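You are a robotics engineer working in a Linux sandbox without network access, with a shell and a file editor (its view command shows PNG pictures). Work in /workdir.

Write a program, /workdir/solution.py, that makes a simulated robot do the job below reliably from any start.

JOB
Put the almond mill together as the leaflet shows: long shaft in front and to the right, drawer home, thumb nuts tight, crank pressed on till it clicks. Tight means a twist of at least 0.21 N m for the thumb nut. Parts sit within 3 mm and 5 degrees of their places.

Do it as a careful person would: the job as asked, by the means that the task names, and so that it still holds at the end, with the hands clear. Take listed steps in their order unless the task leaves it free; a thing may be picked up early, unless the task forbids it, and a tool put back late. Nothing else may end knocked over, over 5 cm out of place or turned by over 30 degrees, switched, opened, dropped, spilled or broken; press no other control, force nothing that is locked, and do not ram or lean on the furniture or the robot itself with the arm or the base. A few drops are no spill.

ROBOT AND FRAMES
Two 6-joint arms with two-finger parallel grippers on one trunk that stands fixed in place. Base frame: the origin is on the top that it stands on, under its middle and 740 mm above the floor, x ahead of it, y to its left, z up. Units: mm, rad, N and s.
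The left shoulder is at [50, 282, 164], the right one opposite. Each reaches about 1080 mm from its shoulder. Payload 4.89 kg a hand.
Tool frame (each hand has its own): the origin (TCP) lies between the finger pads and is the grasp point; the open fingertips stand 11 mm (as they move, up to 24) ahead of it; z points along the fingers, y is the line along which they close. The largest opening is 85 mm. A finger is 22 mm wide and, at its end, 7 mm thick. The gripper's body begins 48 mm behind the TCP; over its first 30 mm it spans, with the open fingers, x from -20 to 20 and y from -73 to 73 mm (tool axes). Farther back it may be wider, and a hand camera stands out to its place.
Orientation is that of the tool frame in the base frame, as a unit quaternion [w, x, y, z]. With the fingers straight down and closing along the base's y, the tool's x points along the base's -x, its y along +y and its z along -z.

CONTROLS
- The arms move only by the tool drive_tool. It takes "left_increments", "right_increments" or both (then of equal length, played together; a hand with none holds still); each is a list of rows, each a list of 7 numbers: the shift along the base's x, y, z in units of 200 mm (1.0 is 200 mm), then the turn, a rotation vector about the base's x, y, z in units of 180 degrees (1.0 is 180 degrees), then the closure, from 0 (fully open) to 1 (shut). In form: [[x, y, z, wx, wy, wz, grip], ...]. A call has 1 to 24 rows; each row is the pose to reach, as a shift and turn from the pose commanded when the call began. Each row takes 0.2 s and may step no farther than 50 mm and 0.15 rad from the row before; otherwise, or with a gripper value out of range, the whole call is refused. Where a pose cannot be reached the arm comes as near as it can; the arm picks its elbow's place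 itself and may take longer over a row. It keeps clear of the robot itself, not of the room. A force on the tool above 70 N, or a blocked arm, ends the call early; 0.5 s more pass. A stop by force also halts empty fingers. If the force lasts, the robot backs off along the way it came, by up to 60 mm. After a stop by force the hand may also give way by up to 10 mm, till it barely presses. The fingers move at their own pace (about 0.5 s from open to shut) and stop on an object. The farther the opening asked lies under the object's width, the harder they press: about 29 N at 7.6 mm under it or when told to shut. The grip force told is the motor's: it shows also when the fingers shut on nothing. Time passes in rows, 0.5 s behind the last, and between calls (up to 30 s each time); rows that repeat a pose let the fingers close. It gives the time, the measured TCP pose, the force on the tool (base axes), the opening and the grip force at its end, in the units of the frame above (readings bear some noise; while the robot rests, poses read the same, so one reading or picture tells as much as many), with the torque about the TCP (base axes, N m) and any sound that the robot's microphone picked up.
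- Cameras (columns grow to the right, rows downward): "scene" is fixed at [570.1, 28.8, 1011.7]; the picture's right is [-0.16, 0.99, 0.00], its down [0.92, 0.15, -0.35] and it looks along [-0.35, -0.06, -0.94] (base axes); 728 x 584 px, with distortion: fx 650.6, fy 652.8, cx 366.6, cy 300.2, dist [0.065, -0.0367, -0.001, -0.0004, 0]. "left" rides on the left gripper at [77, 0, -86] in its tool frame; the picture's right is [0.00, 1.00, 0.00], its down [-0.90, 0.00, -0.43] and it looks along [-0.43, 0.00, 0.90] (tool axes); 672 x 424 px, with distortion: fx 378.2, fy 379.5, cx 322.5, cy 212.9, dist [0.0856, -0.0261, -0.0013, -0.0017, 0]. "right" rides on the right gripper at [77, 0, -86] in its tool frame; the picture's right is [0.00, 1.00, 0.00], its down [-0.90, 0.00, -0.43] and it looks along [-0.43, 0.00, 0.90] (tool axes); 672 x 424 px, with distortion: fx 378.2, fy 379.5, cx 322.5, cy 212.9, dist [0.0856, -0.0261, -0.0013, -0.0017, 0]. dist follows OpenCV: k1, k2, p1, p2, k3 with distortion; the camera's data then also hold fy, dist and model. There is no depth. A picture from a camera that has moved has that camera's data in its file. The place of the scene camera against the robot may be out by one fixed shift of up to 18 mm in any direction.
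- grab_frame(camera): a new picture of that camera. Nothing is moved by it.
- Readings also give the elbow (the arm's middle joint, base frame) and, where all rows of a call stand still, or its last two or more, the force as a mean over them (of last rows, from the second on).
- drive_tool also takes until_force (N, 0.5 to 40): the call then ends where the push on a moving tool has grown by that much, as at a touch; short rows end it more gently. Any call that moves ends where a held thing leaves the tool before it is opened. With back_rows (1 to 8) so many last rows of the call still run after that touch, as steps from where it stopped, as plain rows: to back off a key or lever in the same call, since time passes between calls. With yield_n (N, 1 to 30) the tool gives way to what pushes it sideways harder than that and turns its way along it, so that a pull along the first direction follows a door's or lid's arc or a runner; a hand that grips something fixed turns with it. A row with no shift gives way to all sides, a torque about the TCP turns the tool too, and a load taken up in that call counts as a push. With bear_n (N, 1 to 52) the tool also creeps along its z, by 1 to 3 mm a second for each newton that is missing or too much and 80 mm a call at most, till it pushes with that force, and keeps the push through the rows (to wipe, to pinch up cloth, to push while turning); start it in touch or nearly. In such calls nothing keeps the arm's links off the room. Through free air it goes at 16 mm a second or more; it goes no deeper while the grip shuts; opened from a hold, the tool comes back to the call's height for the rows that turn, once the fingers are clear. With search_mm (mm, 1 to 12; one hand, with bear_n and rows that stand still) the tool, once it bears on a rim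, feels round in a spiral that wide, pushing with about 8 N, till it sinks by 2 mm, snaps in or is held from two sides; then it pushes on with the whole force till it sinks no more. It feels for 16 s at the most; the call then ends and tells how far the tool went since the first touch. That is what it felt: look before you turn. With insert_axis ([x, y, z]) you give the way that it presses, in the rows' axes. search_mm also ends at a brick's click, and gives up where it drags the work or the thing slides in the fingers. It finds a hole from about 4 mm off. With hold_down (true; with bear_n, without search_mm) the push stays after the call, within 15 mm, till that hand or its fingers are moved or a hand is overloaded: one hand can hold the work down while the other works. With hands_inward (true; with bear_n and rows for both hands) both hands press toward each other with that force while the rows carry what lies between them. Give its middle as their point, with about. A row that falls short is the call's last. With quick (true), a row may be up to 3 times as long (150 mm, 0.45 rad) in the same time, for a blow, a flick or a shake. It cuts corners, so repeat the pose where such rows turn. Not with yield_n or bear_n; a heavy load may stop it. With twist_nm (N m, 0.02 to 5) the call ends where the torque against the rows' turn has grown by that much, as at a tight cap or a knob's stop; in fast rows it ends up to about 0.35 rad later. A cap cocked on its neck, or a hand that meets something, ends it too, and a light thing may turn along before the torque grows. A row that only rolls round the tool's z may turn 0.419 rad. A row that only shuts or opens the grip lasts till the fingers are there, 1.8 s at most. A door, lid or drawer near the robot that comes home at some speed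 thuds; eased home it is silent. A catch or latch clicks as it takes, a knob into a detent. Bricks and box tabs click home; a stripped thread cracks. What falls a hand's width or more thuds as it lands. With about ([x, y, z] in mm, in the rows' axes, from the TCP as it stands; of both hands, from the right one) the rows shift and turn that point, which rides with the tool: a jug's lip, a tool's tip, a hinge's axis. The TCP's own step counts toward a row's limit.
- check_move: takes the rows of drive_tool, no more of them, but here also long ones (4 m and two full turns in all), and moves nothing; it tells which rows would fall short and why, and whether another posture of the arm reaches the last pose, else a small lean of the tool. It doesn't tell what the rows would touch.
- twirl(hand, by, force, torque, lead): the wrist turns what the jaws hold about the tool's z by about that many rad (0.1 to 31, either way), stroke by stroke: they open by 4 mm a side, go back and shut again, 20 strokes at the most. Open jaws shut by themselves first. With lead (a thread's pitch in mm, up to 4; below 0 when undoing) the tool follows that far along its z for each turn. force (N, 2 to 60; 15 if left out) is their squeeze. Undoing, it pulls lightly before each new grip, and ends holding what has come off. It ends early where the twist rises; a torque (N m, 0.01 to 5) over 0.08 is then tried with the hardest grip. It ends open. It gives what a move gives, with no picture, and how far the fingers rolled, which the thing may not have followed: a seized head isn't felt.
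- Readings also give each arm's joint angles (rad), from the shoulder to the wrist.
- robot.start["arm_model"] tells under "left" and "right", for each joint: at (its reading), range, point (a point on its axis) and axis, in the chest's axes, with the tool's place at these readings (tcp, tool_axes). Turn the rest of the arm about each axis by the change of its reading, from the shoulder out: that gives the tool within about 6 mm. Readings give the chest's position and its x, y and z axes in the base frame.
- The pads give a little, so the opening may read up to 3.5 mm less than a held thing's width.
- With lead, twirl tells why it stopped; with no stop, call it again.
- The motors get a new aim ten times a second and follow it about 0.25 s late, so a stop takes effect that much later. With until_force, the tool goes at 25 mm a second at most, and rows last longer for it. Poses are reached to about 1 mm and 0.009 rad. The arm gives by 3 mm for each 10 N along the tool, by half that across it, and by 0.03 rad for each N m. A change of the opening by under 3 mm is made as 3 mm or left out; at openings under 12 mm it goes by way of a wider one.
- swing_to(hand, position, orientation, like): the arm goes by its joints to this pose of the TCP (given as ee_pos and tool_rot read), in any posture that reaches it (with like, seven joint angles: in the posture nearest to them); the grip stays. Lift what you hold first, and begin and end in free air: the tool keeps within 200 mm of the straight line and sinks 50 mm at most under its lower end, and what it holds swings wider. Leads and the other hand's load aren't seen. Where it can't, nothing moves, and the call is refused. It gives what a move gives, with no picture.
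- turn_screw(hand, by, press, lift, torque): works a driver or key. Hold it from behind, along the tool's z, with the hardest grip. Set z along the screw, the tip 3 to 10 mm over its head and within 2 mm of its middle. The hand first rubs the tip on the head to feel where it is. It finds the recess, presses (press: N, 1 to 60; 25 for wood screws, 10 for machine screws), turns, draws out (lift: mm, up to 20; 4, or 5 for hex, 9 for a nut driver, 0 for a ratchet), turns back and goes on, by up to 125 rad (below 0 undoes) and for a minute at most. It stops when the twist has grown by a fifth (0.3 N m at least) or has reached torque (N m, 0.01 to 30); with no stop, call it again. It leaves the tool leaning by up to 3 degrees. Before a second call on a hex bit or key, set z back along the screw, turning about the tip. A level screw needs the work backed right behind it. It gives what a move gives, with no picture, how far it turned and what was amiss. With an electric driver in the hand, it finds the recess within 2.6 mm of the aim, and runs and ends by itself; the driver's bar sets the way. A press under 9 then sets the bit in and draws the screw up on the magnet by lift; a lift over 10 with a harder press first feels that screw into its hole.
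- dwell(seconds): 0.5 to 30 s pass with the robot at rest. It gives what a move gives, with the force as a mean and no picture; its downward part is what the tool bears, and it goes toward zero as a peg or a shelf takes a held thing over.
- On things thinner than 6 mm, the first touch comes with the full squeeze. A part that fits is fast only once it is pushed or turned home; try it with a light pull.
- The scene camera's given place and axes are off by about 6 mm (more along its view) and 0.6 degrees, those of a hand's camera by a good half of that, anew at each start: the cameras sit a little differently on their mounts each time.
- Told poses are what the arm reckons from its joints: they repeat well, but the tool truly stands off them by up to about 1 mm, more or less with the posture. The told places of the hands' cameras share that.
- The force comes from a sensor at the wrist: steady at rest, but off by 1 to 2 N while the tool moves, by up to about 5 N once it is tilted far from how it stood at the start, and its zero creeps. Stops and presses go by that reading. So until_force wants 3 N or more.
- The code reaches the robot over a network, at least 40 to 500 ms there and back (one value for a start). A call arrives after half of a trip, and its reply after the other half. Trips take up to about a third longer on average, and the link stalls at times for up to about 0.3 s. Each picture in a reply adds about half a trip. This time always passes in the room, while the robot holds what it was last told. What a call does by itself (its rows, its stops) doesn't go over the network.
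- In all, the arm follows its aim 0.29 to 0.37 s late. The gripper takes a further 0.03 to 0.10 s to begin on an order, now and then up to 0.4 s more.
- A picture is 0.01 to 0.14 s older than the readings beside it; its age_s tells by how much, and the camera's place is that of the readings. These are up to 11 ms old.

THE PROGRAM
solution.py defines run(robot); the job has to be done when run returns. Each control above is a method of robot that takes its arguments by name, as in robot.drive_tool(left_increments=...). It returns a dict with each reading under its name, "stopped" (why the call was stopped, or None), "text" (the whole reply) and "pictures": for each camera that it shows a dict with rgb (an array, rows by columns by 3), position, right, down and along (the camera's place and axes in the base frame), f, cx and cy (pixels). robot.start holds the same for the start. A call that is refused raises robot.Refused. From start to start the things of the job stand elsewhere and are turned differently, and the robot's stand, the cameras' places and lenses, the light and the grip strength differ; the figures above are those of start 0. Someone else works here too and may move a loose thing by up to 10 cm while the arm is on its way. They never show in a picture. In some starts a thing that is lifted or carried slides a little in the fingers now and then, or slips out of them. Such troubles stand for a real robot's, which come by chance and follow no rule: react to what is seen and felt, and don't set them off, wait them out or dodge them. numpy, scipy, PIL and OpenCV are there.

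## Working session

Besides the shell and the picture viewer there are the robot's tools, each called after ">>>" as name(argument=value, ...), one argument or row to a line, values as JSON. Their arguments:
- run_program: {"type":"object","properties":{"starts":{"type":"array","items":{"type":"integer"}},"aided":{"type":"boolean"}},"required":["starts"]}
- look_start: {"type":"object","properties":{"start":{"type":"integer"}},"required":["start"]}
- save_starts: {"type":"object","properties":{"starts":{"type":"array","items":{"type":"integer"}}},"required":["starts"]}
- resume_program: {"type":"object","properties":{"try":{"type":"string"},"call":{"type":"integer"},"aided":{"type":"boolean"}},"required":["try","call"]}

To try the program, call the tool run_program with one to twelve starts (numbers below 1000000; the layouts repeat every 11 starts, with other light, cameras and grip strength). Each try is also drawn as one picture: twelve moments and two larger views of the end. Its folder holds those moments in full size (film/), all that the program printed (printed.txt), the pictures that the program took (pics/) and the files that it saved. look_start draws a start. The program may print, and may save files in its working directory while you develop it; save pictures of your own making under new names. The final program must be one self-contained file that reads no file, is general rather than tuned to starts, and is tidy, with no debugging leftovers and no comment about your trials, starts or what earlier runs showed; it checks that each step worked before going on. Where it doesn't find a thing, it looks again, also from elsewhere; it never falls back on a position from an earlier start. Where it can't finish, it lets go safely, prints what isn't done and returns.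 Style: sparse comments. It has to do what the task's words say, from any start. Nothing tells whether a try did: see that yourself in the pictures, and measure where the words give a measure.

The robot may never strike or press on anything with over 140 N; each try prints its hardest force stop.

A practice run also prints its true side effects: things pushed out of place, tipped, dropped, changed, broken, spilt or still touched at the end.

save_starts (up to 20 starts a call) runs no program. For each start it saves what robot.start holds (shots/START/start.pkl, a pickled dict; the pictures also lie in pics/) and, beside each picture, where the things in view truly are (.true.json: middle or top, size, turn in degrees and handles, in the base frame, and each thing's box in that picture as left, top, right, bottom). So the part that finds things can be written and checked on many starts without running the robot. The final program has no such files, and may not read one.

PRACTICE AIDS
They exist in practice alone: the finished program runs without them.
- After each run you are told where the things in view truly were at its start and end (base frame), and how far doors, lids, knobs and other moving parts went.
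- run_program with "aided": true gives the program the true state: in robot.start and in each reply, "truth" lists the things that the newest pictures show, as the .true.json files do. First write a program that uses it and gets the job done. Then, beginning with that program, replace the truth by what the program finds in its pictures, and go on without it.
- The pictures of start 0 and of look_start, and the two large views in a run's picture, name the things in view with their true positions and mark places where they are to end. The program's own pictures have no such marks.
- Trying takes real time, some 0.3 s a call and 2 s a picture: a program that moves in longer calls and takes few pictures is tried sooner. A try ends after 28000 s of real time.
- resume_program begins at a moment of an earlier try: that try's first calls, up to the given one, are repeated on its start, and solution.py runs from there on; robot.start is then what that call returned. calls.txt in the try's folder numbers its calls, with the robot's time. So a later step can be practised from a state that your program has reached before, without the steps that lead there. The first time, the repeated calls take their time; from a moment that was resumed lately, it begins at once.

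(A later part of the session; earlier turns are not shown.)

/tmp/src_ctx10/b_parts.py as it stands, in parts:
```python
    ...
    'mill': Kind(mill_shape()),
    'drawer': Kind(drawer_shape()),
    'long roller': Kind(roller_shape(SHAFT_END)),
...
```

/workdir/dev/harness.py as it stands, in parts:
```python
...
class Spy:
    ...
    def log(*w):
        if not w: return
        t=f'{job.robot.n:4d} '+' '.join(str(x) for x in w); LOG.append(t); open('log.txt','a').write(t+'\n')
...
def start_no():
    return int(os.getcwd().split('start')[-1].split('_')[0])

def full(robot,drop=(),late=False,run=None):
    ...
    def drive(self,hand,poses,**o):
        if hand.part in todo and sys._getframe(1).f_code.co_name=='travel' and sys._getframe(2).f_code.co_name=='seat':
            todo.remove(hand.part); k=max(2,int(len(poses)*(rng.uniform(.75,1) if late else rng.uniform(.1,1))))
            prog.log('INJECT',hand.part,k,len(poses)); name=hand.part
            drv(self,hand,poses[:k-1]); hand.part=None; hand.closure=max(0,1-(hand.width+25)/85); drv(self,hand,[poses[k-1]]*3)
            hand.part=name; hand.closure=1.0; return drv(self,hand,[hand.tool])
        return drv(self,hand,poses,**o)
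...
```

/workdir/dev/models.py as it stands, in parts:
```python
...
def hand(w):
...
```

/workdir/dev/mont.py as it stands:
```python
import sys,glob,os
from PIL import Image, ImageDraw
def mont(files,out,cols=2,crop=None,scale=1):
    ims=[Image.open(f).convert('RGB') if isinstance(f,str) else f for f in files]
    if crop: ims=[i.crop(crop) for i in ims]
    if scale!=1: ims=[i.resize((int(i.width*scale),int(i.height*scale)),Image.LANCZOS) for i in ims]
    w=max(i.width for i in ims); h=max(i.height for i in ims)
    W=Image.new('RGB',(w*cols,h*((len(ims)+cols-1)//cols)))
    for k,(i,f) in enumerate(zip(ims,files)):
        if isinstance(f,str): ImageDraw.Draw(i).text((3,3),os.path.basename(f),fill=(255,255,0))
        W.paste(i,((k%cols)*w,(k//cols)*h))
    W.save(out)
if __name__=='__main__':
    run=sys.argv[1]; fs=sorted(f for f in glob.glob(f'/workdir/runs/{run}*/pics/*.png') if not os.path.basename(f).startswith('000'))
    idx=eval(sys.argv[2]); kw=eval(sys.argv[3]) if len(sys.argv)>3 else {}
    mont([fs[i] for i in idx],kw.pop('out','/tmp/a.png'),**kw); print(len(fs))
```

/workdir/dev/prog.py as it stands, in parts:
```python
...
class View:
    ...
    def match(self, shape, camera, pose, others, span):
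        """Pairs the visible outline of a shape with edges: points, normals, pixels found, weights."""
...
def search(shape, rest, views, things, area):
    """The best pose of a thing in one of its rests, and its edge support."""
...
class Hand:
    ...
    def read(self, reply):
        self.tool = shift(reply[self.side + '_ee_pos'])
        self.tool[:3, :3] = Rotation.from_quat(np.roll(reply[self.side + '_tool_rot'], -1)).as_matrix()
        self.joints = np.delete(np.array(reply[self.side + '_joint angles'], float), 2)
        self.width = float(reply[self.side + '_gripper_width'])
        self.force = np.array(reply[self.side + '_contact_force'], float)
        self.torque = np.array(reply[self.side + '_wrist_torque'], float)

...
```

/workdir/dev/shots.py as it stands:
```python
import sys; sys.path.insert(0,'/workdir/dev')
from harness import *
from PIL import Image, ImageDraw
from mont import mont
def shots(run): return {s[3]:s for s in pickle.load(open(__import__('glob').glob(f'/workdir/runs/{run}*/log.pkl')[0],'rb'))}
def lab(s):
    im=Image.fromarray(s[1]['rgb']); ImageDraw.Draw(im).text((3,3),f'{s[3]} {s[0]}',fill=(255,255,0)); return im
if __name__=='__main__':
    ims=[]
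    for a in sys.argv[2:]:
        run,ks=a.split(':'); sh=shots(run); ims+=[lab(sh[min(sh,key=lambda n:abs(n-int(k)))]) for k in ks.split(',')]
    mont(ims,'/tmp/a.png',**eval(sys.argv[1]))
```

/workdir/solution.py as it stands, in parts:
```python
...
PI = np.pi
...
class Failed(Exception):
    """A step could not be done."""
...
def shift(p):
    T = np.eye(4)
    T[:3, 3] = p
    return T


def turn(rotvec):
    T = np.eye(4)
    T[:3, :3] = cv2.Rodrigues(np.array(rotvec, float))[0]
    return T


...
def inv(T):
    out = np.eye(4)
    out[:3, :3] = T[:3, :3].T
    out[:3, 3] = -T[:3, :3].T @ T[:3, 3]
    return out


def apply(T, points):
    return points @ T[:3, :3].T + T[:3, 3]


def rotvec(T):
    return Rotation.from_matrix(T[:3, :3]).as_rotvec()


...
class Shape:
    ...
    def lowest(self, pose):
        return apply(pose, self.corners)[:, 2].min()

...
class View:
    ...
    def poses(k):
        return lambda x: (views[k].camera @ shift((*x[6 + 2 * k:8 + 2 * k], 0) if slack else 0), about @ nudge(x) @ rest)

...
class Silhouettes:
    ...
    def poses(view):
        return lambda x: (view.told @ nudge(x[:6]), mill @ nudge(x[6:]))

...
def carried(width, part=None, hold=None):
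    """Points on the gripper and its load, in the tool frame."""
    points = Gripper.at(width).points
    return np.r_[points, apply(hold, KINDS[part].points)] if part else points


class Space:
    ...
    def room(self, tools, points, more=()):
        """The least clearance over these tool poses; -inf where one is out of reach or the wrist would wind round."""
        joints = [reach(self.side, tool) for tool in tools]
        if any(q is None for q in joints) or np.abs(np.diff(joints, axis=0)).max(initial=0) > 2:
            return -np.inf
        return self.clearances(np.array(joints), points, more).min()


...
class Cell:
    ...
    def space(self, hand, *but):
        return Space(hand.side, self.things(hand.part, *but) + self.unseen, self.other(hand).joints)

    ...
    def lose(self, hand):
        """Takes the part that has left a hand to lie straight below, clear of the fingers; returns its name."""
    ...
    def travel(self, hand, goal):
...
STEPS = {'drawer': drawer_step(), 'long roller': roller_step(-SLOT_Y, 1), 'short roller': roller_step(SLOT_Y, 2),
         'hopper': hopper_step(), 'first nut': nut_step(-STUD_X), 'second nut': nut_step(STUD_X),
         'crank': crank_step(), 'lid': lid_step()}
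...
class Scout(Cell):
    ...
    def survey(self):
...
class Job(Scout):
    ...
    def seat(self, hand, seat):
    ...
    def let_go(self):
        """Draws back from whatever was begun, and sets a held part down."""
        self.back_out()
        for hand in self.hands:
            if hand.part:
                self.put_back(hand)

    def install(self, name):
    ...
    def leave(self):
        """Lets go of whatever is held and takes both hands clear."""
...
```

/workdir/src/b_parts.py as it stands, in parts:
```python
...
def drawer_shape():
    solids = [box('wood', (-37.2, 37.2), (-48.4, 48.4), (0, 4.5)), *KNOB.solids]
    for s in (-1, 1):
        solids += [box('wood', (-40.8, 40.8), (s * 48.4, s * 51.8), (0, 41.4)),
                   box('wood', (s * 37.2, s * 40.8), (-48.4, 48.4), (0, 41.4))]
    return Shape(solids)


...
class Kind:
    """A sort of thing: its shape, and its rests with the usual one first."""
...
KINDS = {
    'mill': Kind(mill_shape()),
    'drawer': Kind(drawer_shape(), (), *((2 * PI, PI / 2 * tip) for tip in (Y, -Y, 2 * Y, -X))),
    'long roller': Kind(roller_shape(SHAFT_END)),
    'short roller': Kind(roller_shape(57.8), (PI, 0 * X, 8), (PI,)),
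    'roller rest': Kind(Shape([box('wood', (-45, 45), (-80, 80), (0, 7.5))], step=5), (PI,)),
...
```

```bash
cd /workdir && python3 - <<'E'
import sys; sys.path.insert(0,'dev'); from ed import sub
sub('b_parts.py',[("Kind(drawer_shape(), (), *((2 * PI, PI / 2 * tip) for tip in (Y, -Y, 2 * Y, -X))),","Kind(drawer_shape()),")])
E
python3 dev/build.py; cat > dev/driver_tumble.py <<'E'
import sys; sys.path.insert(0,'/workdir/dev')
from harness import *
SETS=[['hopper','lid'],['drawer','hopper','crank'],['hopper','crank','lid']]
def run(robot):
    no=start_no(); todo=list(SETS[no%3]); rng=np.random.default_rng(no); seat=Job.seat
    def tumble(self,hand,s):
        name=hand.part
        if name in todo:
            todo.remove(name); k=KINDS[name].shape; mid=apply(self.poses[name],k.middle)
            for i in range(60):
                a=rng.uniform(0,2*PI); ang=np.radians(rng.uniform(55,110-i/2)); R=turn(ang*np.array([np.cos(a),np.sin(a),0]))@turn(rotvec(self.poses[name]))
                if name=='hopper' and no%2: R=turn(rotvec(self.poses[name]))@turn(ang*rng.choice([-1,1])*X)
                p=shift(np.r_[mid[:2]+rng.normal(0,25,2),rng.uniform(15,45)])@shift(-np.r_[apply(R,k.middle)[:2],k.lowest(R)])@R
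                tool=p@inv(hand.hold)
                if self.space(hand).room([tool],carried(min(85,hand.width+25),name,hand.hold))<8: continue
                try: self.travel(hand,tool)
                except NoWay: continue
                prog.log('INJECT',name,round(np.degrees(ang)))
                hand.part=None; hand.closure=max(0,1-(hand.width+25)/85); self.drive(hand,[hand.tool]*4)
                hand.part=name; hand.closure=1.0; self.drive(hand,[hand.tool]); hand.part=name
                raise Failed(f'the {self.lose(hand)} was dropped on purpose')
        return seat(self,hand,s)
    Job.seat=tumble
    def go(robot):
        job=Job(robot)
        try:
            job.survey()
            for name in STEPS:
                if 'nut' not in name:
                    try: job.install(name)
                    except Failed as e: prog.print('FAILED',e); job.let_go()
        except Exception as e: prog.print('STOP',e)
        job.leave(); prog.print(job.done)
    full(robot,run=go)
E
cp dev/driver_tumble.py solution.py
```

```text
(no output)
```

>>> run_program(
  starts=[22,23,24,25,26,27,28,29,30],
)

```text
start 22: the program ran to its end; ended at 784 s after 238 calls; force stops 0; side effects: none; picture: runs/061_start22/film.png
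truly, at the start (base frame, mm): flour drawer middle [267.0, -94.0, 21.0], turned 100.0 degrees; short shaft roller middle [34.0, 247.0, 30.0], turned 153.0 degrees; long shaft roller middle [119.0, 228.0, 30.0], turned 167.0 degrees; mill hopper middle [61.0, -168.0, 28.0], turned 105.0 degrees; hopper lid middle [314.0, -273.0, 17.0], turned 142.0 degrees; thumb nut middle [320.0, 62.0, 9.0], turned 126.0 degrees; thumb nut middle [285.0, 195.0, 9.0], turned 103.0 degrees; mill crank middle [259.0, 302.0, 9.0], turned -179.0 degrees
truly, at the end (base frame, mm): flour drawer middle [145.0, 42.0, 29.0], turned 90.0 degrees; long shaft roller middle [158.0, 62.0, 98.0], turned 0.0 degrees; mill hopper middle [135.0, 39.0, 153.0], turned 91.0 degrees; hopper lid middle [134.0, 39.0, 191.0], turned 91.0 degrees; thumb nut middle [320.0, 62.0, 9.0], turned 126.0 degrees; thumb nut middle [285.0, 195.0, 9.0], turned 103.0 degrees; mill crank middle [157.0, 159.0, 68.0], turned -179.0 degrees; roller rest middle [71.0, 227.0, 7.0], turned 62.0 degrees
Trying again: the drawer slipped out of the hand.
Trying again: the hopper slipped out of the hand.
Trying again: the crank slipped out of the hand.
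['drawer', 'long roller', 'short roller', 'hopper', 'crank', 'lid']

start 23: the program ran to its end; ended at 862 s after 318 calls; force stops 0; side effects: none; picture: runs/061_start23/film.png
truly, at the start (base frame, mm): flour drawer middle [88.0, 171.0, 21.0], turned -90.0 degrees; short shaft roller middle [278.0, -147.0, 30.0], turned -10.0 degrees; long shaft roller middle [191.0, -152.0, 30.0], turned 4.0 degrees; mill hopper middle [290.0, 158.0, 28.0], turned -155.0 degrees; hopper lid middle [216.0, 338.0, 17.0], turned -122.0 degrees; thumb nut middle [-2.0, -77.0, 9.0], turned -88.0 degrees; thumb nut middle [47.0, -84.0, 9.0], turned -101.0 degrees; mill crank middle [62.0, -278.0, 9.0], turned -21.0 degrees; leaflet middle [499.0, 94.0, 133.0], turned -91.0 degrees; roller rest middle [237.0, -138.0, 7.0], turned -102.0 degrees
truly, at the end (base frame, mm): flour drawer middle [205.0, 10.0, 29.0], turned -90.0 degrees; short shaft roller middle [237.0, 10.0, 98.0], turned -1.0 degrees; long shaft roller middle [192.0, -12.0, 98.0], turned 180.0 degrees; mill hopper middle [215.0, 10.0, 153.0], turned 90.0 degrees; hopper lid middle [214.0, 9.0, 191.0], turned 90.0 degrees; thumb nut middle [-2.0, -77.0, 9.0], turned -88.0 degrees; thumb nut middle [47.0, -84.0, 9.0], turned -101.0 degrees; mill crank middle [193.0, -109.0, 68.0], turned 0.0 degrees; leaflet middle [499.0, 94.0, 133.0], turned -91.0 degrees; roller rest middle [237.0, -138.0, 7.0], turned -102.0 degrees; gun barrel middle [280.0, -580.0, 45.0], turned -90.0 degrees; round nozzle middle [175.0, -524.0, 22.0], turned -90.0 degrees; nozzle block middle [175.0, -560.0, 11.0], turned -90.0 degrees
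Trying again: the hopper slipped out of the hand.
Trying again: the hopper is not where it was.
Trying again: the hopper slipped out of the hand.
Trying again: the crank slipped out of the hand.
Trying again: the lid is not where it was.
Trying again: the lid slipped out of the hand.
['drawer', 'long roller', 'short roller', 'hopper', 'crank', 'lid']

start 24: the program ran to its end; ended at 643 s after 254 calls; force stops 0; side effects: none; picture: runs/061_start24/film.png
truly, at the start (base frame, mm): flour drawer middle [34.0, 133.0, 21.0], turned -97.0 degrees; short shaft roller middle [322.0, -226.0, 30.0], turned 6.0 degrees; long shaft roller middle [241.0, -257.0, 30.0], turned 21.0 degrees; mill hopper middle [288.0, 217.0, 28.0], turned -125.0 degrees; hopper lid middle [128.0, 292.0, 17.0], turned 161.0 degrees; thumb nut middle [173.0, -90.0, 9.0], turned -73.0 degrees; thumb nut middle [3.0, -131.0, 9.0], turned -32.0 degrees; mill crank middle [60.0, -288.0, 9.0], turned -28.0 degrees; leaflet middle [502.0, 28.0, 133.0], turned -85.0 degrees; roller rest middle [281.0, -230.0, 7.0], turned -85.0 degrees
truly, at the end (base frame, mm): flour drawer middle [205.0, 11.0, 29.0], turned -90.0 degrees; long shaft roller middle [192.0, -13.0, 98.0], turned -180.0 degrees; mill hopper middle [215.0, 10.0, 153.0], turned 91.0 degrees; hopper lid middle [216.0, 11.0, 191.0], turned -89.0 degrees; thumb nut middle [173.0, -90.0, 9.0], turned -73.0 degrees; thumb nut middle [3.0, -131.0, 9.0], turned -32.0 degrees; mill crank middle [191.0, -110.0, 68.0], turned 180.0 degrees; roller rest middle [281.0, -230.0, 7.0], turned -85.0 degrees; gun barrel middle [280.0, -580.0, 45.0], turned -90.0 degrees; round nozzle middle [175.0, -524.0, 22.0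], turned -90.0 degrees; leaflet middle [502.0, 28.0, 133.0], turned -85.0 degrees; nozzle block middle [175.0, -560.0, 11.0], turned -90.0 degrees; star nozzle middle [175.0, -596.0, 22.0], turned -90.0 degrees
Trying again: the hopper slipped out of the hand.
Trying again: the lid slipped out of the hand.
['drawer', 'long roller', 'short roller', 'hopper', 'crank', 'lid']

start 25: the program ran to its end; ended at 651 s after 265 calls; force stops 1, the hardest at 73 N; side effects: none; picture: runs/061_start25/film.png
truly, at the start (base frame, mm): flour drawer middle [316.0, -81.0, 21.0], turned 80.0 degrees; short shaft roller middle [61.0, 232.0, 30.0], turned 172.0 degrees; long shaft roller middle [148.0, 241.0, 30.0], turned -174.0 degrees; mill hopper middle [41.0, -168.0, 28.0], turned 104.0 degrees; hopper lid middle [243.0, -233.0, 17.0], turned -13.0 degrees; thumb nut middle [187.0, -78.0, 9.0], turned 29.0 degrees; thumb nut middle [300.0, 84.0, 9.0], turned -28.0 degrees; mill crank middle [316.0, 263.0, 9.0], turned 167.0 degrees
truly, at the end (base frame, mm): flour drawer middle [145.0, 41.0, 29.0], turned 91.0 degrees; short shaft roller middle [112.0, 39.0, 98.0], turned 0.0 degrees; long shaft roller middle [158.0, 62.0, 98.0], turned 0.0 degrees; mill hopper middle [134.0, 39.0, 153.0], turned -90.0 degrees; hopper lid middle [134.0, 39.0, 191.0], turned 90.0 degrees; thumb nut middle [189.0, -76.0, 9.0], turned 40.0 degrees; thumb nut middle [300.0, 84.0, 9.0], turned -28.0 degrees; mill crank middle [157.0, 159.0, 68.0], turned -179.0 degrees; roller rest middle [103.0, 225.0, 7.0], turned 80.0 degrees
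Trying again: the drawer slipped out of the hand.
Trying again: the hopper was dropped on purpose.
Trying again: the crank slipped out of the hand.
['drawer', 'long roller', 'short roller', 'hopper', 'crank', 'lid']

start 26: the program ran to its end; ended at 718 s after 265 calls; force stops 0; side effects: none; picture: runs/061_start26/film.png
truly, at the start (base frame, mm): flour drawer middle [45.0, 130.0, 21.0], turned -60.0 degrees; short shaft roller middle [250.0, -199.0, 30.0], turned 2.0 degrees; long shaft roller middle [166.0, -224.0, 30.0], turned 17.0 degrees; mill hopper middle [226.0, 232.0, 28.0], turned -116.0 degrees; hopper lid middle [23.0, 293.0, 17.0], turned -127.0 degrees; thumb nut middle [91.0, -115.0, 9.0], turned -64.0 degrees; thumb nut middle [37.0, -125.0, 9.0], turned -57.0 degrees; mill crank middle [19.0, -271.0, 9.0], turned -30.0 degrees; leaflet middle [440.0, 22.0, 133.0], turned -96.0 degrees; roller rest middle [208.0, -200.0, 7.0], turned -89.0 degrees
truly, at the end (base frame, mm): flour drawer middle [155.0, 10.0, 29.0], turned -90.0 degrees; short shaft roller middle [188.0, 10.0, 98.0], turned -1.0 degrees; long shaft roller middle [142.0, -13.0, 98.0], turned 180.0 degrees; mill hopper middle [164.0, 11.0, 153.0], turned 90.0 degrees; hopper lid middle [164.0, 11.0, 191.0], turned -91.0 degrees; thumb nut middle [91.0, -115.0, 9.0], turned -64.0 degrees; thumb nut middle [37.0, -125.0, 9.0], turned -57.0 degrees; mill crank middle [142.0, -110.0, 68.0], turned 180.0 degrees; roller rest middle [208.0, -200.0, 7.0], turned -89.0 degrees; leaflet middle [440.0, 22.0, 133.0], turned -96.0 degrees; gun barrel middle [230.0, -580.0, 45.0], turned -90.0 degrees
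Trying again: the hopper slipped out of the hand.
Trying again: the fingers missed the crank.
Trying again: the crank slipped out of the hand.
Trying again: the fingers missed the lid.
['drawer', 'long roller', 'short roller', 'hopper', 'crank', 'lid']

start 27: the program ran to its end; ended at 537 s after 227 calls; force stops 0; side effects: none; picture: runs/061_start27/film.png
truly, at the start (base frame, mm): flour drawer middle [239.0, 114.0, 21.0], turned -14.0 degrees; short shaft roller middle [309.0, -210.0, 30.0], turned 5.0 degrees; long shaft roller middle [226.0, -238.0, 30.0], turned 19.0 degrees; mill hopper middle [261.0, 325.0, 28.0], turned 65.0 degrees; hopper lid middle [17.0, 255.0, 17.0], turned -5.0 degrees; thumb nut middle [128.0, -162.0, 9.0], turned -61.0 degrees; thumb nut middle [14.0, -177.0, 9.0], turned -88.0 degrees; leaflet middle [507.0, -31.0, 133.0], turned -88.0 degrees
truly, at the end (base frame, mm): flour drawer middle [205.0, -39.0, 29.0], turned -90.0 degrees; short shaft roller middle [237.0, -40.0, 98.0], turned 0.0 degrees; long shaft roller middle [192.0, -62.0, 98.0], turned -180.0 degrees; mill hopper middle [214.0, -40.0, 153.0], turned -90.0 degrees; hopper lid middle [214.0, -40.0, 191.0], turned 90.0 degrees; thumb nut middle [128.0, -162.0, 9.0], turned -61.0 degrees; thumb nut middle [14.0, -177.0, 9.0], turned -88.0 degrees; mill crank middle [192.0, -159.0, 68.0], turned 11.0 degrees; roller rest middle [267.0, -213.0, 7.0], turned -87.0 degrees; leaflet middle [507.0, -31.0, 133.0], turned -88.0 degrees; round nozzle middle [175.0, -574.0, 22.0], turned -90.0 degrees; gun barrel middle [280.0, -630.0, 45.0], turned -90.0 degrees
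Trying again: the lid slipped out of the hand.
['drawer', 'long roller', 'short roller', 'hopper', 'crank', 'lid']

start 28: the program ran to its end; ended at 965 s after 364 calls; force stops 0; side effects: none; picture: runs/061_start28/film.png
truly, at the start (base frame, mm): flour drawer middle [34.0, 127.0, 21.0], turned -92.0 degrees; short shaft roller middle [271.0, -194.0, 30.0], turned -3.0 degrees; long shaft roller middle [185.0, -211.0, 30.0], turned 12.0 degrees; mill hopper middle [341.0, 305.0, 28.0], turned 138.0 degrees; hopper lid middle [84.0, 261.0, 17.0], turned 86.0 degrees; thumb nut middle [164.0, -49.0, 9.0], turned -115.0 degrees; thumb nut middle [80.0, -150.0, 9.0], turned -122.0 degrees; mill crank middle [66.0, -246.0, 9.0], turned 1.0 degrees; leaflet middle [449.0, -38.0, 133.0], turned -92.0 degrees
truly, at the end (base frame, mm): flour drawer middle [205.0, 61.0, 29.0], turned -90.0 degrees; short shaft roller middle [237.0, 60.0, 98.0], turned 0.0 degrees; long shaft roller middle [192.0, 38.0, 98.0], turned -180.0 degrees; mill hopper middle [214.0, 61.0, 153.0], turned -90.0 degrees; hopper lid middle [214.0, 62.0, 191.0], turned -90.0 degrees; thumb nut middle [164.0, -49.0, 9.0], turned -115.0 degrees; thumb nut middle [80.0, -150.0, 9.0], turned -122.0 degrees; mill crank middle [191.0, -59.0, 68.0], turned 180.0 degrees; roller rest middle [229.0, -191.0, 7.0], turned -94.0 degrees; gun barrel middle [280.0, -530.0, 45.0], turned -90.0 degrees; round nozzle middle [175.0, -474.0, 22.0], turned -90.0 degrees; leaflet middle [449.0, -38.0, 133.0], turned -92.0 degrees; nozzle block middle [175.0, -510.0, 11.0], turned -90.0 degrees
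Trying again: the drawer slipped out of the hand.
Trying again: the drawer slipped out of the hand.
Trying again: the hopper slipped out of the hand.
Trying again: the left arm has no free way.
Trying again: the left arm has no free way.
Trying again: the crank slipped out of the hand.
Trying again: the lid slipped out of the hand.
['drawer', 'long roller', 'short roller', 'hopper', 'crank', 'lid']

start 29: the program ran to its end; ended at 626 s after 230 calls; force stops 0; side effects: none; picture: runs/061_start29/film.png
truly, at the start (base frame, mm): flour drawer middle [61.0, 141.0, 21.0], turned -58.0 degrees; short shaft roller middle [311.0, -146.0, 30.0], turned -10.0 degrees; long shaft roller middle [224.0, -153.0, 30.0], turned 5.0 degrees; mill hopper middle [281.0, 166.0, 28.0], turned -63.0 degrees; hopper lid middle [44.0, 260.0, 17.0], turned 97.0 degrees; thumb nut middle [52.0, -66.0, 9.0], turned 72.0 degrees; thumb nut middle [116.0, -118.0, 9.0], turned 142.0 degrees; mill crank middle [125.0, -297.0, 9.0], turned 13.0 degrees; leaflet middle [498.0, -49.0, 133.0], turned -85.0 degrees
truly, at the end (base frame, mm): flour drawer middle [205.0, 12.0, 29.0], turned -90.0 degrees; long shaft roller middle [192.0, -12.0, 98.0], turned -180.0 degrees; mill hopper middle [215.0, 11.0, 153.0], turned 90.0 degrees; hopper lid middle [215.0, 11.0, 191.0], turned 89.0 degrees; thumb nut middle [52.0, -66.0, 9.0], turned 72.0 degrees; thumb nut middle [116.0, -118.0, 9.0], turned 142.0 degrees; mill crank middle [191.0, -109.0, 68.0], turned 180.0 degrees; roller rest middle [270.0, -138.0, 7.0], turned -101.0 degrees; leaflet middle [498.0, -49.0, 133.0], turned -85.0 degrees; gun barrel middle [280.0, -580.0, 45.0], turned -90.0 degrees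; round nozzle middle [175.0, -524.0, 22.0], turned -90.0 degrees; nozzle block middle [175.0, -560.0, 11.0], turned -90.0 degrees; star nozzle middle [175.0, -596.0, 22.0], turned -90.0 degrees
Trying again: the hopper slipped out of the hand.
Trying again: the lid slipped out of the hand.
['drawer', 'long roller', 'short roller', 'hopper', 'crank', 'lid']

start 30: the program ran to its end; ended at 1319 s after 479 calls; force stops 0; side effects: none; picture: runs/061_start30/film.png
truly, at the start (base frame, mm): flour drawer middle [110.0, 135.0, 21.0], turned -79.0 degrees; short shaft roller middle [332.0, -192.0, 30.0], turned -2.0 degrees; long shaft roller middle [247.0, -210.0, 30.0], turned 13.0 degrees; mill hopper middle [274.0, 242.0, 28.0], turned 84.0 degrees; thumb nut middle [147.0, -224.0, 9.0], turned -22.0 degrees; thumb nut middle [103.0, -103.0, 9.0], turned 102.0 degrees; mill crank middle [140.0, -305.0, 9.0], turned -26.0 degrees; leaflet middle [515.0, 70.0, 133.0], turned -91.0 degrees; roller rest middle [290.0, -189.0, 7.0], turned -93.0 degrees
truly, at the end (base frame, mm): flour drawer middle [205.0, 9.0, 29.0], turned -90.0 degrees; short shaft roller middle [237.0, 10.0, 98.0], turned -1.0 degrees; long shaft roller middle [192.0, -12.0, 98.0], turned -180.0 degrees; mill hopper middle [216.0, 10.0, 153.0], turned -89.0 degrees; hopper lid middle [216.0, 10.0, 191.0], turned 90.0 degrees; thumb nut middle [147.0, -224.0, 9.0], turned -22.0 degrees; thumb nut middle [103.0, -103.0, 9.0], turned 102.0 degrees; mill crank middle [191.0, -109.0, 68.0], turned 180.0 degrees; roller rest middle [290.0, -189.0, 7.0], turned -93.0 degrees; leaflet middle [515.0, 70.0, 133.0], turned -91.0 degrees; gun barrel middle [280.0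, -580.0, 45.0], turned -90.0 degrees; round nozzle middle [175.0, -524.0, 22.0], turned -90.0 degrees; nozzle block middle [175.0, -560.0, 11.0], turned -90.0 degrees
Trying again: the drawer slipped out of the hand.
Trying again: the drawer slipped out of the hand.
Trying again: the hopper slipped out of the hand.
Trying again: the hopper slipped out of the hand.
Trying again: the fingers missed the lid.
Trying again: the lid slipped out of the hand.
Trying again: the lid slipped out of the hand.
Trying again: the lid slipped out of the hand.
['drawer', 'long roller', 'short roller', 'hopper', 'crank', 'lid']
```

```bash
cd /workdir && cp dev/solution_safe.py solution.py
```

```text
(no output)
```

```bash
cd /workdir && grep -n -B6 -A8 -i "force" runs/061_start25/log.txt | cut -c1-190 | head -60; for s in 22 23 24 25 26 27 28 29 30; do echo == $s; grep -h "INJECT\|spot\|PRINT" runs/061_start$s/log.txt | sed 's/array//; s/  */ /g' | cut -c1-120; done
```

```text
70- 132 glance hopper 70.3 [-0.52 -0.2   0.72] 0.0 0.77
71- 136 glance hopper 56.0 [-0.16 -1.5   0.23] 0.1 0.71
72- 138 INJECT hopper 72
73- 140 PRINT Trying again: the hopper was dropped on purpose.
74- 147 spot hopper [  75.26 -191.21   -4.12] 3 (array([ 150.36, -149.  ,   76.86]), 102, -0.8) 0.21
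75- 153 spot hopper [ 150.36 -149.     76.86] 3 (array([160.93, -96.23,  39.68]), 135, -0.0) 0.18
76: 157   [157] drive_tool stopped: stopped in row 3 (right hand): the force on the tool passed its limit at 73 N (the readings are from after the stop); the commanded pose is now the measur
77- 157   [157] extra {'stops so far': '1, the hardest at 73 N'}
78- 158   [158] extra {'stops so far': '1, the hardest at 73 N'}
79- 160   [160] extra {'stops so far': '1, the hardest at 73 N'}
80- 161   [161] extra {'stops so far': '1, the hardest at 73 N'}
81- 162 spot hopper [  60. -110.   20.] 3 (array([ 67.38, -81.69,  27.9 ]), 0, 0.0) 0.57
82- 163   [163] extra {'stops so far': '1, the hardest at 73 N'}
83- 165   [165] extra {'stops so far': '1, the hardest at 73 N'}
84- 167   [167] extra {'stops so far': '1, the hardest at 73 N'}
== 22
 40 INJECT drawer 66
 42 PRINT Trying again: the drawer slipped out of the hand.
 49 spot drawer [ 233.91 -110.31 19.01] 3 (([ 199.01, -172.5 , 20.7 ]), 0, -0.0) 0.71
 55 spot drawer [ 199.01 -172.5 20.7 ] 3 (([ 199.37, -171.67, 20.7 ]), 0, -0.0) 0.84
 142 PRINT Trying again: the hopper slipped out of the hand.
 149 spot hopper [ 80.22 -170.92 21.43] 3 (([ 50.64, -200.79, 27.9 ]), 0, 0.0) 0.81
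 179 INJECT crank 57
 181 PRINT Trying again: the crank slipped out of the hand.
 188 spot crank [287.53 296.53 19.7 ] 3 (([319.35, 279.22, 9. ]), 0, 0.0) 0.8
 238 PRINT ['drawer', 'long roller', 'short roller', 'hopper', 'crank', 'lid']
== 23
 124 PRINT Trying again: the hopper slipped out of the hand.
 130 spot hopper [288.05 154.77 18.61] 3 (([292.27, 158.11, 27.9 ]), 0, -0.0) 0.9
 133 PRINT Trying again: the hopper is not where it was.
 139 spot hopper [292.27 158.11 27.9 ] 3 (([247.96, 237.89, 27.9 ]), 0, 0.0) 0.88
 146 spot hopper [247.96 237.89 27.9 ] 3 (([247.89, 237.67, 27.9 ]), 0, 0.0) 0.88
 154 INJECT hopper 64
 156 PRINT Trying again: the hopper slipped out of the hand.
 163 spot hopper [261.67 274.28 19.74] 3 (([252.22, 295.87, 36.53]), 20, 0.1) 0.72
 196 INJECT crank 85
 198 PRINT Trying again: the crank slipped out of the hand.
 204 spot crank [ 97.42 -255.8 17.36] 3 (([ 38.33, -273.64, 9. ]), 0, -0.0) 0.78
 210 spot crank [ 38.33 -273.64 9. ] 3 (([ 38.72, -273.03, 9. ]), 0, -0.0) 0.8
 210 plan crank right [330. 310. 330.] room 4.6 lean 20 ('spot', ([ 49.5, -165.2]), 0)
 230 spot crank [ 20. -195. 9.] 3 (([ 19.59, -195.48, 9. ]), 0, -0.0) 0.81
 262 PRINT Trying again: the lid is not where it was.
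 268 spot lid [215.21 336.5 17. ] 3 (([205.57, 356.45, 17. ]), 0, 0.0) 0.88
 279 INJECT lid 82
 281 PRINT Trying again: the lid slipped out of the hand.
 287 spot lid [199.43 319.14 19.03] 3 (([220.21, 327.22, 17. ]), 0, 0.0) 0.65
 294 spot lid [220.21 327.22 17. ] 3 (([220.34, 327.81, 17. ]), 0, 0.0) 0.75
 318 PRINT ['drawer', 'long roller', 'short roller', 'hopper', 'crank', 'lid']
== 24
 138 INJECT hopper 71
 140 PRINT Trying again: the hopper slipped out of the hand.
 147 spot hopper [282.81 227.93 17.81] 3 (([294.99, 278.53, 27.9 ]), 0, -0.0) 0.85
 212 INJECT lid 74
 214 PRINT Trying again: the lid slipped out of the hand.
 220 spot lid [176.89 266.35 20.09] 3 (([189.75, 284.02, 17. ]), 0, -0.0) 0.67
 226 spot lid [189.75 284.02 17. ] 3 (([189.8 , 283.87, 17. ]), 0, -0.0) 0.66
 254 PRINT ['drawer', 'long roller', 'short roller', 'hopper', 'crank', 'lid']
== 25
 39 INJECT drawer 55
 41 PRINT Trying again: the drawer slipped out of the hand.
 47 spot drawer [ 302.56 -139.25 21.77] 3 (([ 262.99, -100.38, 20.7 ]), 0, -0.0) 0.84
 138 INJECT hopper 72
 140 PRINT Trying again: the hopper was dropped on purpose.
 147 spot hopper [ 75.26 -191.21 -4.12] 3 (([ 150.36, -149. , 76.86]), 102, -0.8) 0.21
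 153 spot hopper [ 150.36 -149. 76.86] 3 (([160.93, -96.23, 39.68]), 135, -0.0) 0.18
 162 spot hopper [ 60. -110. 20.] 3 (([ 67.38, -81.69, 27.9 ]), 0, 0.0) 0.57
 168 spot hopper [ 67.38 -81.69 27.9 ] 3 (([ 67.61, -82.25, 27.9 ]), 0, 0.0) 0.84
 199 INJECT crank 67
 201 PRINT Trying again: the crank slipped out of the hand.
 208 spot crank [282.7 239.62 18.56] 3 (([275.81, 253.5 , 9. ]), 0, 0.0) 0.92
 265 PRINT ['drawer', 'long roller', 'short roller', 'hopper', 'crank', 'lid']
== 26
 116 INJECT hopper 55
 118 PRINT Trying again: the hopper slipped out of the hand.
 125 spot hopper [256.02 255.8 18.18] 3 (([259.43, 265.34, 27.9 ]), 0, -0.0) 0.9
 156 PRINT Trying again: the fingers missed the crank.
 163 spot crank [ 19.33 -270.69 9.18] 3 (([ 78.08, -212.49, 9. ]), 0, 0.0) 0.85
 170 spot crank [ 78.08 -212.49 9. ] 3 (([ 78.19, -212.25, 9. ]), 0, 0.0) 0.85
 179 INJECT crank 56
 181 PRINT Trying again: the crank slipped out of the hand.
 187 spot crank [ 69.89 -221.13 19.88] 3 (([ 21.05, -199.71, 9. ]), 0, -0.0) 0.9
 193 spot crank [ 21.05 -199.71 9. ] 3 (([ 21.18, -199.81, 9. ]), 0, -0.0) 0.81
 228 PRINT Trying again: the fingers missed the lid.
 235 spot lid [ 23.18 293.07 17.11] 3 (([ 24.99, 295.44, 17.52]), 2, -0.5) 0.71
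 242 spot lid [ 24.99 295.44 17.52] 3 (([ 25.18, 294.72, 17. ]), 0, -0.0) 0.75
 265 PRINT ['drawer', 'long roller', 'short roller', 'hopper', 'crank', 'lid']
== 27
 136 plan crank right [330. 310. 330.] room 4.9 lean 30 ('spot', ([ 94.5, -195.2]), 0)
 155 spot crank [ 65. -225. 9.] 3 (([ 62.66, -224.5 , 9. ]), 0, -0.0) 0.85
 193 PRINT Trying again: the lid slipped out of the hand.
 199 spot lid [118.92 106.83 18.75] 3 (([ 93.94, 148.38, 17. ]), 0, -0.0) 0.9
 227 PRINT ['drawer', 'long roller', 'short roller', 'hopper', 'crank', 'lid']
== 28
 40 INJECT drawer 65
 42 PRINT Trying again: the drawer slipped out of the hand.
 49 spot drawer [ 40.21 155.06 20.84] 3 (([ 0.32, 213.27, 26.59]), 9, -1.0) 0.65
 55 spot drawer [ 0.32 213.27 26.59] 3 (([ 1.29, 212.42, 27.91]), 10, 0.3) 0.62
 57 plan drawer left [ 330. -310. 330.] room 5.0 lean 10 ('spot', ([ 9.9, 150. ]), 0)
 67 PRINT Trying again: the drawer slipped out of the hand.
 74 spot drawer [-18.49 171.99 20.8 ] 3 (([-16.86, 184.81, 28.32]), 8, 1.4) 0.63
 80 spot drawer [-16.86 184.81 28.32] 3 (([-16.54, 185.32, 28.07]), 8, 1.0) 0.61
 82 plan drawer left [ 330. -310. 330.] room 5.0 lean 8 ('spot', ([ 12.86, 157.14]), 0)
 100 spot drawer [ 20. 150. 20.7] 3 (([ 18.11, 150.93, 20.7 ]), 0, 0.0) 0.68
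 106 spot drawer [ 18.11 150.93 20.7 ] 3 (([ 18.22, 151.39, 20.7 ]), 0, 0.0) 0.65
 198 INJECT hopper 59
 200 PRINT Trying again: the hopper slipped out of the hand.
 206 spot hopper [327.31 286.51 21.35] 3 (([328.96, 323.81, 27.9 ]), 0, 0.0) 0.77
 239 PRINT Trying again: the left arm has no free way.
 246 spot crank [ 63.9 -247.68 9. ] 3 (([ 64.72, -245.39, 9. ]), 0, -0.0) 0.83
 247 PRINT Trying again: the left arm has no free way.
 254 spot crank [ 64.72 -245.39 9. ] 3 (([ 64.74, -245.49, 9. ]), 0, -0.0) 0.85
 254 plan crank right [330. 310. 330.] room 4.6 lean 20 ('spot', ([ 19.79, -168.07]), 0)
 274 spot crank [ 20. -210. 9.] 3 (([ 19.67, -211.19, 9. ]), 0, -0.0) 0.89
 283 INJECT crank 60
 285 PRINT Trying again: the crank slipped out of the hand.
 291 spot crank [ 3.55 -203.38 21.12] 3 (([ 4.77, -178.54, 9. ]), 0, -0.0) 0.85
 331 PRINT Trying again: the lid slipped out of the hand.
 337 spot lid [162.79 142.06 18.76] 3 (([125.65, 195.87, 17. ]), 0, 0.0) 0.82
 364 PRINT ['drawer', 'long roller', 'short roller', 'hopper', 'crank', 'lid']
== 29
 117 INJECT hopper 60
 119 PRINT Trying again: the hopper slipped out of the hand.
 126 spot hopper [270.11 215.19 19.41] 3 (([317.14, 240.39, 27.9 ]), 0, 0.0) 0.9
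 192 INJECT lid 72
 194 PRINT Trying again: the lid slipped out of the hand.
 200 spot lid [ 75.88 276.65 21.27] 3 (([ 85.73, 273.45, 17. ]), 0, 0.0) 0.66
 206 spot lid [ 85.73 273.45 17. ] 3 (([ 85.29, 272.18, 18.08]), 2, -0.1) 0.63
 230 PRINT ['drawer', 'long roller', 'short roller', 'hopper', 'crank', 'lid']
== 30
 40 PRINT Trying again: the drawer slipped out of the hand.
 47 spot drawer [209.22 105.34 140.22] 3 (([161.27, 196.58, 38.86]), 91, -2.8) 0.6
 54 spot drawer [161.27 196.58 38.86] 3 (([181.49, 192.86, 40.05]), 91, -1.2) 0.57
 56 plan drawer left [ 330. -310. 330.] room 5.0 lean 15 ('spot', ([ 43.89, 187.21]), 91)
 75 spot drawer [ 50. 165. 41.37] 3 (([ 51.83, 167.93, 39.25]), 90, -1.6) 0.6
 81 spot drawer [ 51.83 167.93 39.25] 3 (([ 51.46, 167.89, 39.31]), 91, -1.8) 0.67
 83 plan drawer left [ 330. -310. 330.] room 5.0 lean 1 ('spot', ([ 98.49, 151.26]), 91)
 92 PRINT Trying again: the drawer slipped out of the hand.
 98 spot drawer [ 77.9 168.67 18.24] 3 (([ 75.35, 171.64, 42.09]), 90, 1.2) 0.54
 105 spot drawer [ 75.35 171.64 42.09] 3 (([ 75.78, 171.56, 38.91]), 90, -2.4) 0.59
 107 plan drawer left [ 330. -310. 330.] room 5.0 lean 1 ('spot', ([175.44, 169.38]), 90)
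 125 spot drawer [155. 180. 41.34] 3 (([156.38, 179.3 , 41.87]), 90, 0.9) 0.66
 131 spot drawer [156.38 179.3 41.87] 3 (([156.64, 179.51, 41.08]), 90, 0.1) 0.6
 135 plan drawer left [ 330. -310. 330.] room 5.0 lean 0 ('spot', ([ 29.08, 155.36]), 90)
 152 spot drawer [ 50. 165. 40.95] 3 (([ 48.92, 162.11, 42. ]), 90, 1.1) 0.63
 158 spot drawer [ 48.92 162.11 42. ] 3 (([ 48.97, 161.74, 42.52]), 90, 1.7) 0.65
 160 plan drawer left [ 330. -310. 330.] room 1.3 lean 45 ('spot', ([ 42.86, 172.14]), 0)
 180 spot drawer [ 50. 165. 20.7] 3 (([ 50.4 , 166. , 20.24]), 0, -0.6) 0.68
 186 spot drawer [ 50.4 166. 20.24] 3 (([ 50.29, 166.02, 20.7 ]), 0, -0.0) 0.81
 274 INJECT hopper 75
 276 PRINT Trying again: the hopper slipped out of the hand.
 283 spot hopper [255.98 260.28 19.98] 3 (([269.14, 285.75, 27.9 ]), 0, 0.0) 0.88
 292 PRINT Trying again: the hopper slipped out of the hand.
 299 spot hopper [287.71 187.14 21.78] 3 (([288.6 , 193.04, 27.9 ]), 0, -0.0) 0.88
 325 plan crank right [330. 310. 330.] room 4.6 lean 20 ('spot', ([ 64.5, -150.2]), 0)
 345 spot crank [ 35. -180. 9.] 3 (([ 35.22, -179.35, 9. ]), 0, -0.0) 0.88
 384 PRINT Trying again: the fingers missed the lid.
 391 spot lid [100.26 299.82 16.18] 3 (([180.57, 335.22, 17. ]), 0, -0.0) 0.66
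 397 spot lid [180.57 335.22 17. ] 3 (([180.68, 334.9 , 17. ]), 0, 0.0) 0.63
 407 INJECT lid 58
 409 PRINT Trying again: the lid slipped out of the hand.
 416 spot lid [205.95 365.51 18.64] 3 (([189.58, 368.28, 17. ]), 0, 0.0) 0.7
 423 spot lid [189.58 368.28 17. ] 3 (([189.37, 368.09, 17. ]), 0, 0.0) 0.72
 433 PRINT Trying again: the lid slipped out of the hand.
 439 spot lid [276.05 155.79 20.35] 3 (([294.6, 173.9, 17. ]), 0, 0.0) 0.77
 448 PRINT Trying again: the lid slipped out of the hand.
 454 spot lid [294.27 173.2 20.98] 3 (([274.6, 166. , 17. ]), 0, 0.0) 0.77
 479 PRINT ['drawer', 'long roller', 'short roller', 'hopper', 'crank', 'lid']
```

```bash
cd /workdir && sed -n 135,165p runs/061_start25/calls.txt | tr '\n' ';'; python3 dev/shots.py "dict(cols=3,scale=0.7)" 061_start25:143,145,147,149,151,153,156,160,162
```

```text
135 324.5 s drive_tool;136 324.5 s grab_frame;137 326.1 s drive_tool;138 335.5 s drive_tool;139 337.2 s drive_tool;140 339.1 s drive_tool;141 342.1 s drive_tool;142 342.1 s grab_frame;143 346.3 s drive_tool;144 346.3 s grab_frame;145 352.1 s drive_tool;146 354.1 s drive_tool;147 354.2 s grab_frame;148 367.7 s drive_tool;149 367.8 s grab_frame;150 371.8 s drive_tool;151 371.8 s grab_frame;152 376.4 s drive_tool;153 376.4 s grab_frame;154 390.3 s drive_tool;155 390.3 s grab_frame;156 395.2 s drive_tool;157 396.5 s drive_tool;158 398.1 s drive_tool;159 398.1 s grab_frame;160 404.1 s drive_tool;161 406.1 s drive_tool;162 406.2 s grab_frame;163 421.1 s drive_tool;164 421.1 s grab_frame;165 425.8 s drive_tool;
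```

View /tmp/a.png

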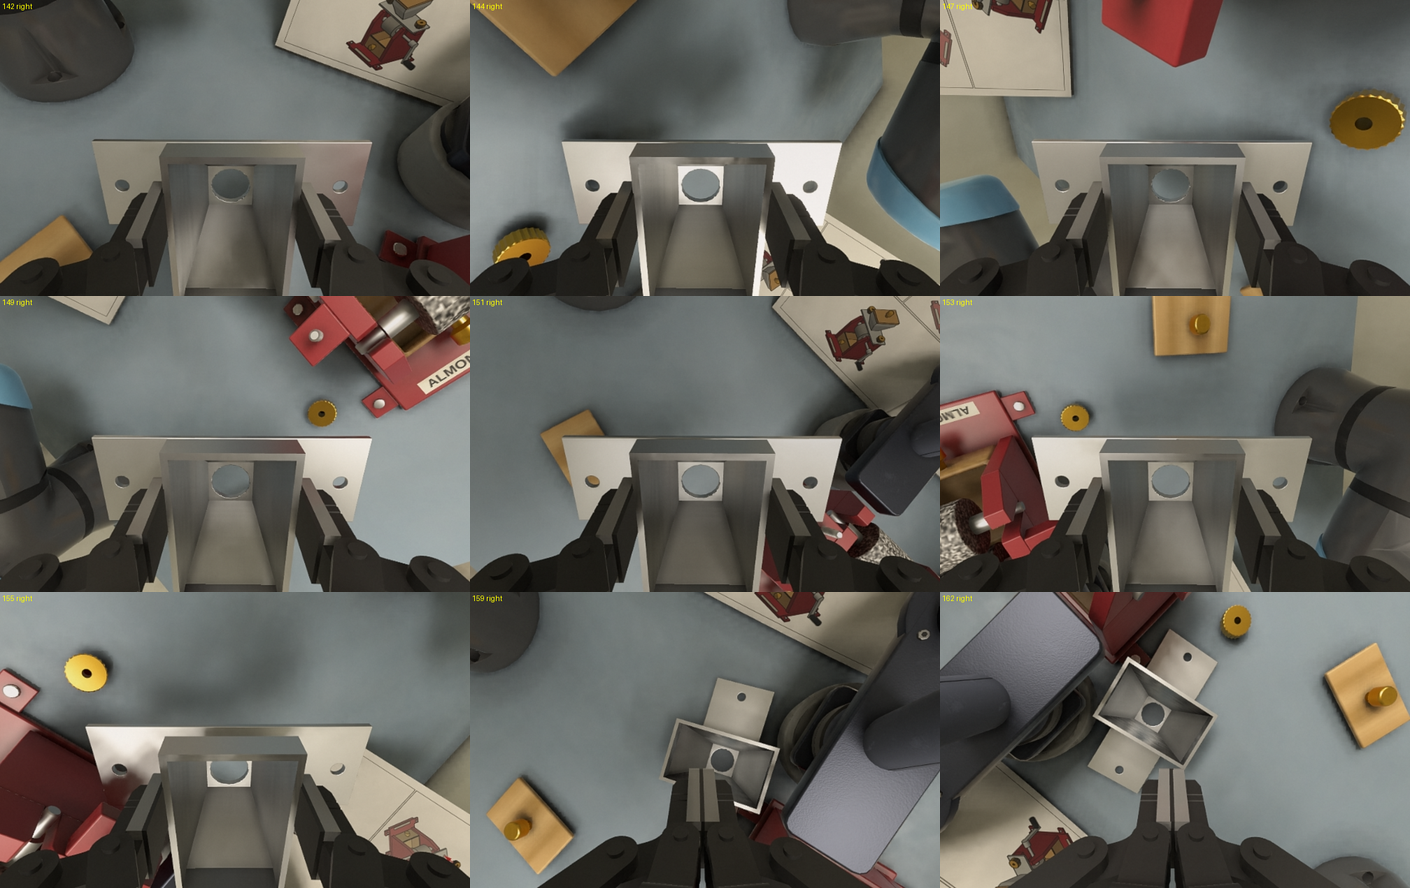

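```bash
cd /workdir && cat > /tmp/w.py <<'E'
import sys; sys.path.insert(0,'/workdir/dev')
from shots import *
import glob,re,collections
C=collections.Counter()
for d in sorted(glob.glob('/workdir/runs/0[3-6]*')):
    if not os.path.exists(d+'/log.txt') or not os.path.exists(d+'/log.pkl'): continue
    L=open(d+'/log.txt').read().splitlines(); ev=[]
    for i,l in enumerate(L):
        m=re.match(r'\s*(\d+) PRINT Trying again: the (.*) slipped out',l)
        if m and not any('INJECT' in x for x in L[max(0,i-4):i]):
            side=re.search(r'\((left|right) hand\)',' '.join(L[i-2:i])); ev.append((int(m[1]),m[2],side and side[1]))
    if not ev: continue
    sh=shots(d.split('/')[-1])
    for n,name,side in ev:
        k=[k for k in sorted(sh) if k>n]
        if not k: continue
        r=sh[k[0]][2]; w=r[side+'_gripper_width'] if side else min(r['left_gripper_width'],r['right_gripper_width'])
        C[name.split()[-1],w>1]+=1
        if w>1: print(d,n,name,side,w)
print(C)
E
OMP_NUM_THREADS=1 timeout 550 python3 /tmp/w.py
```

```text
Counter({('nut', False): 17, ('hopper', False): 11, ('drawer', False): 8, ('lid', False): 7, ('crank', False): 5})
```

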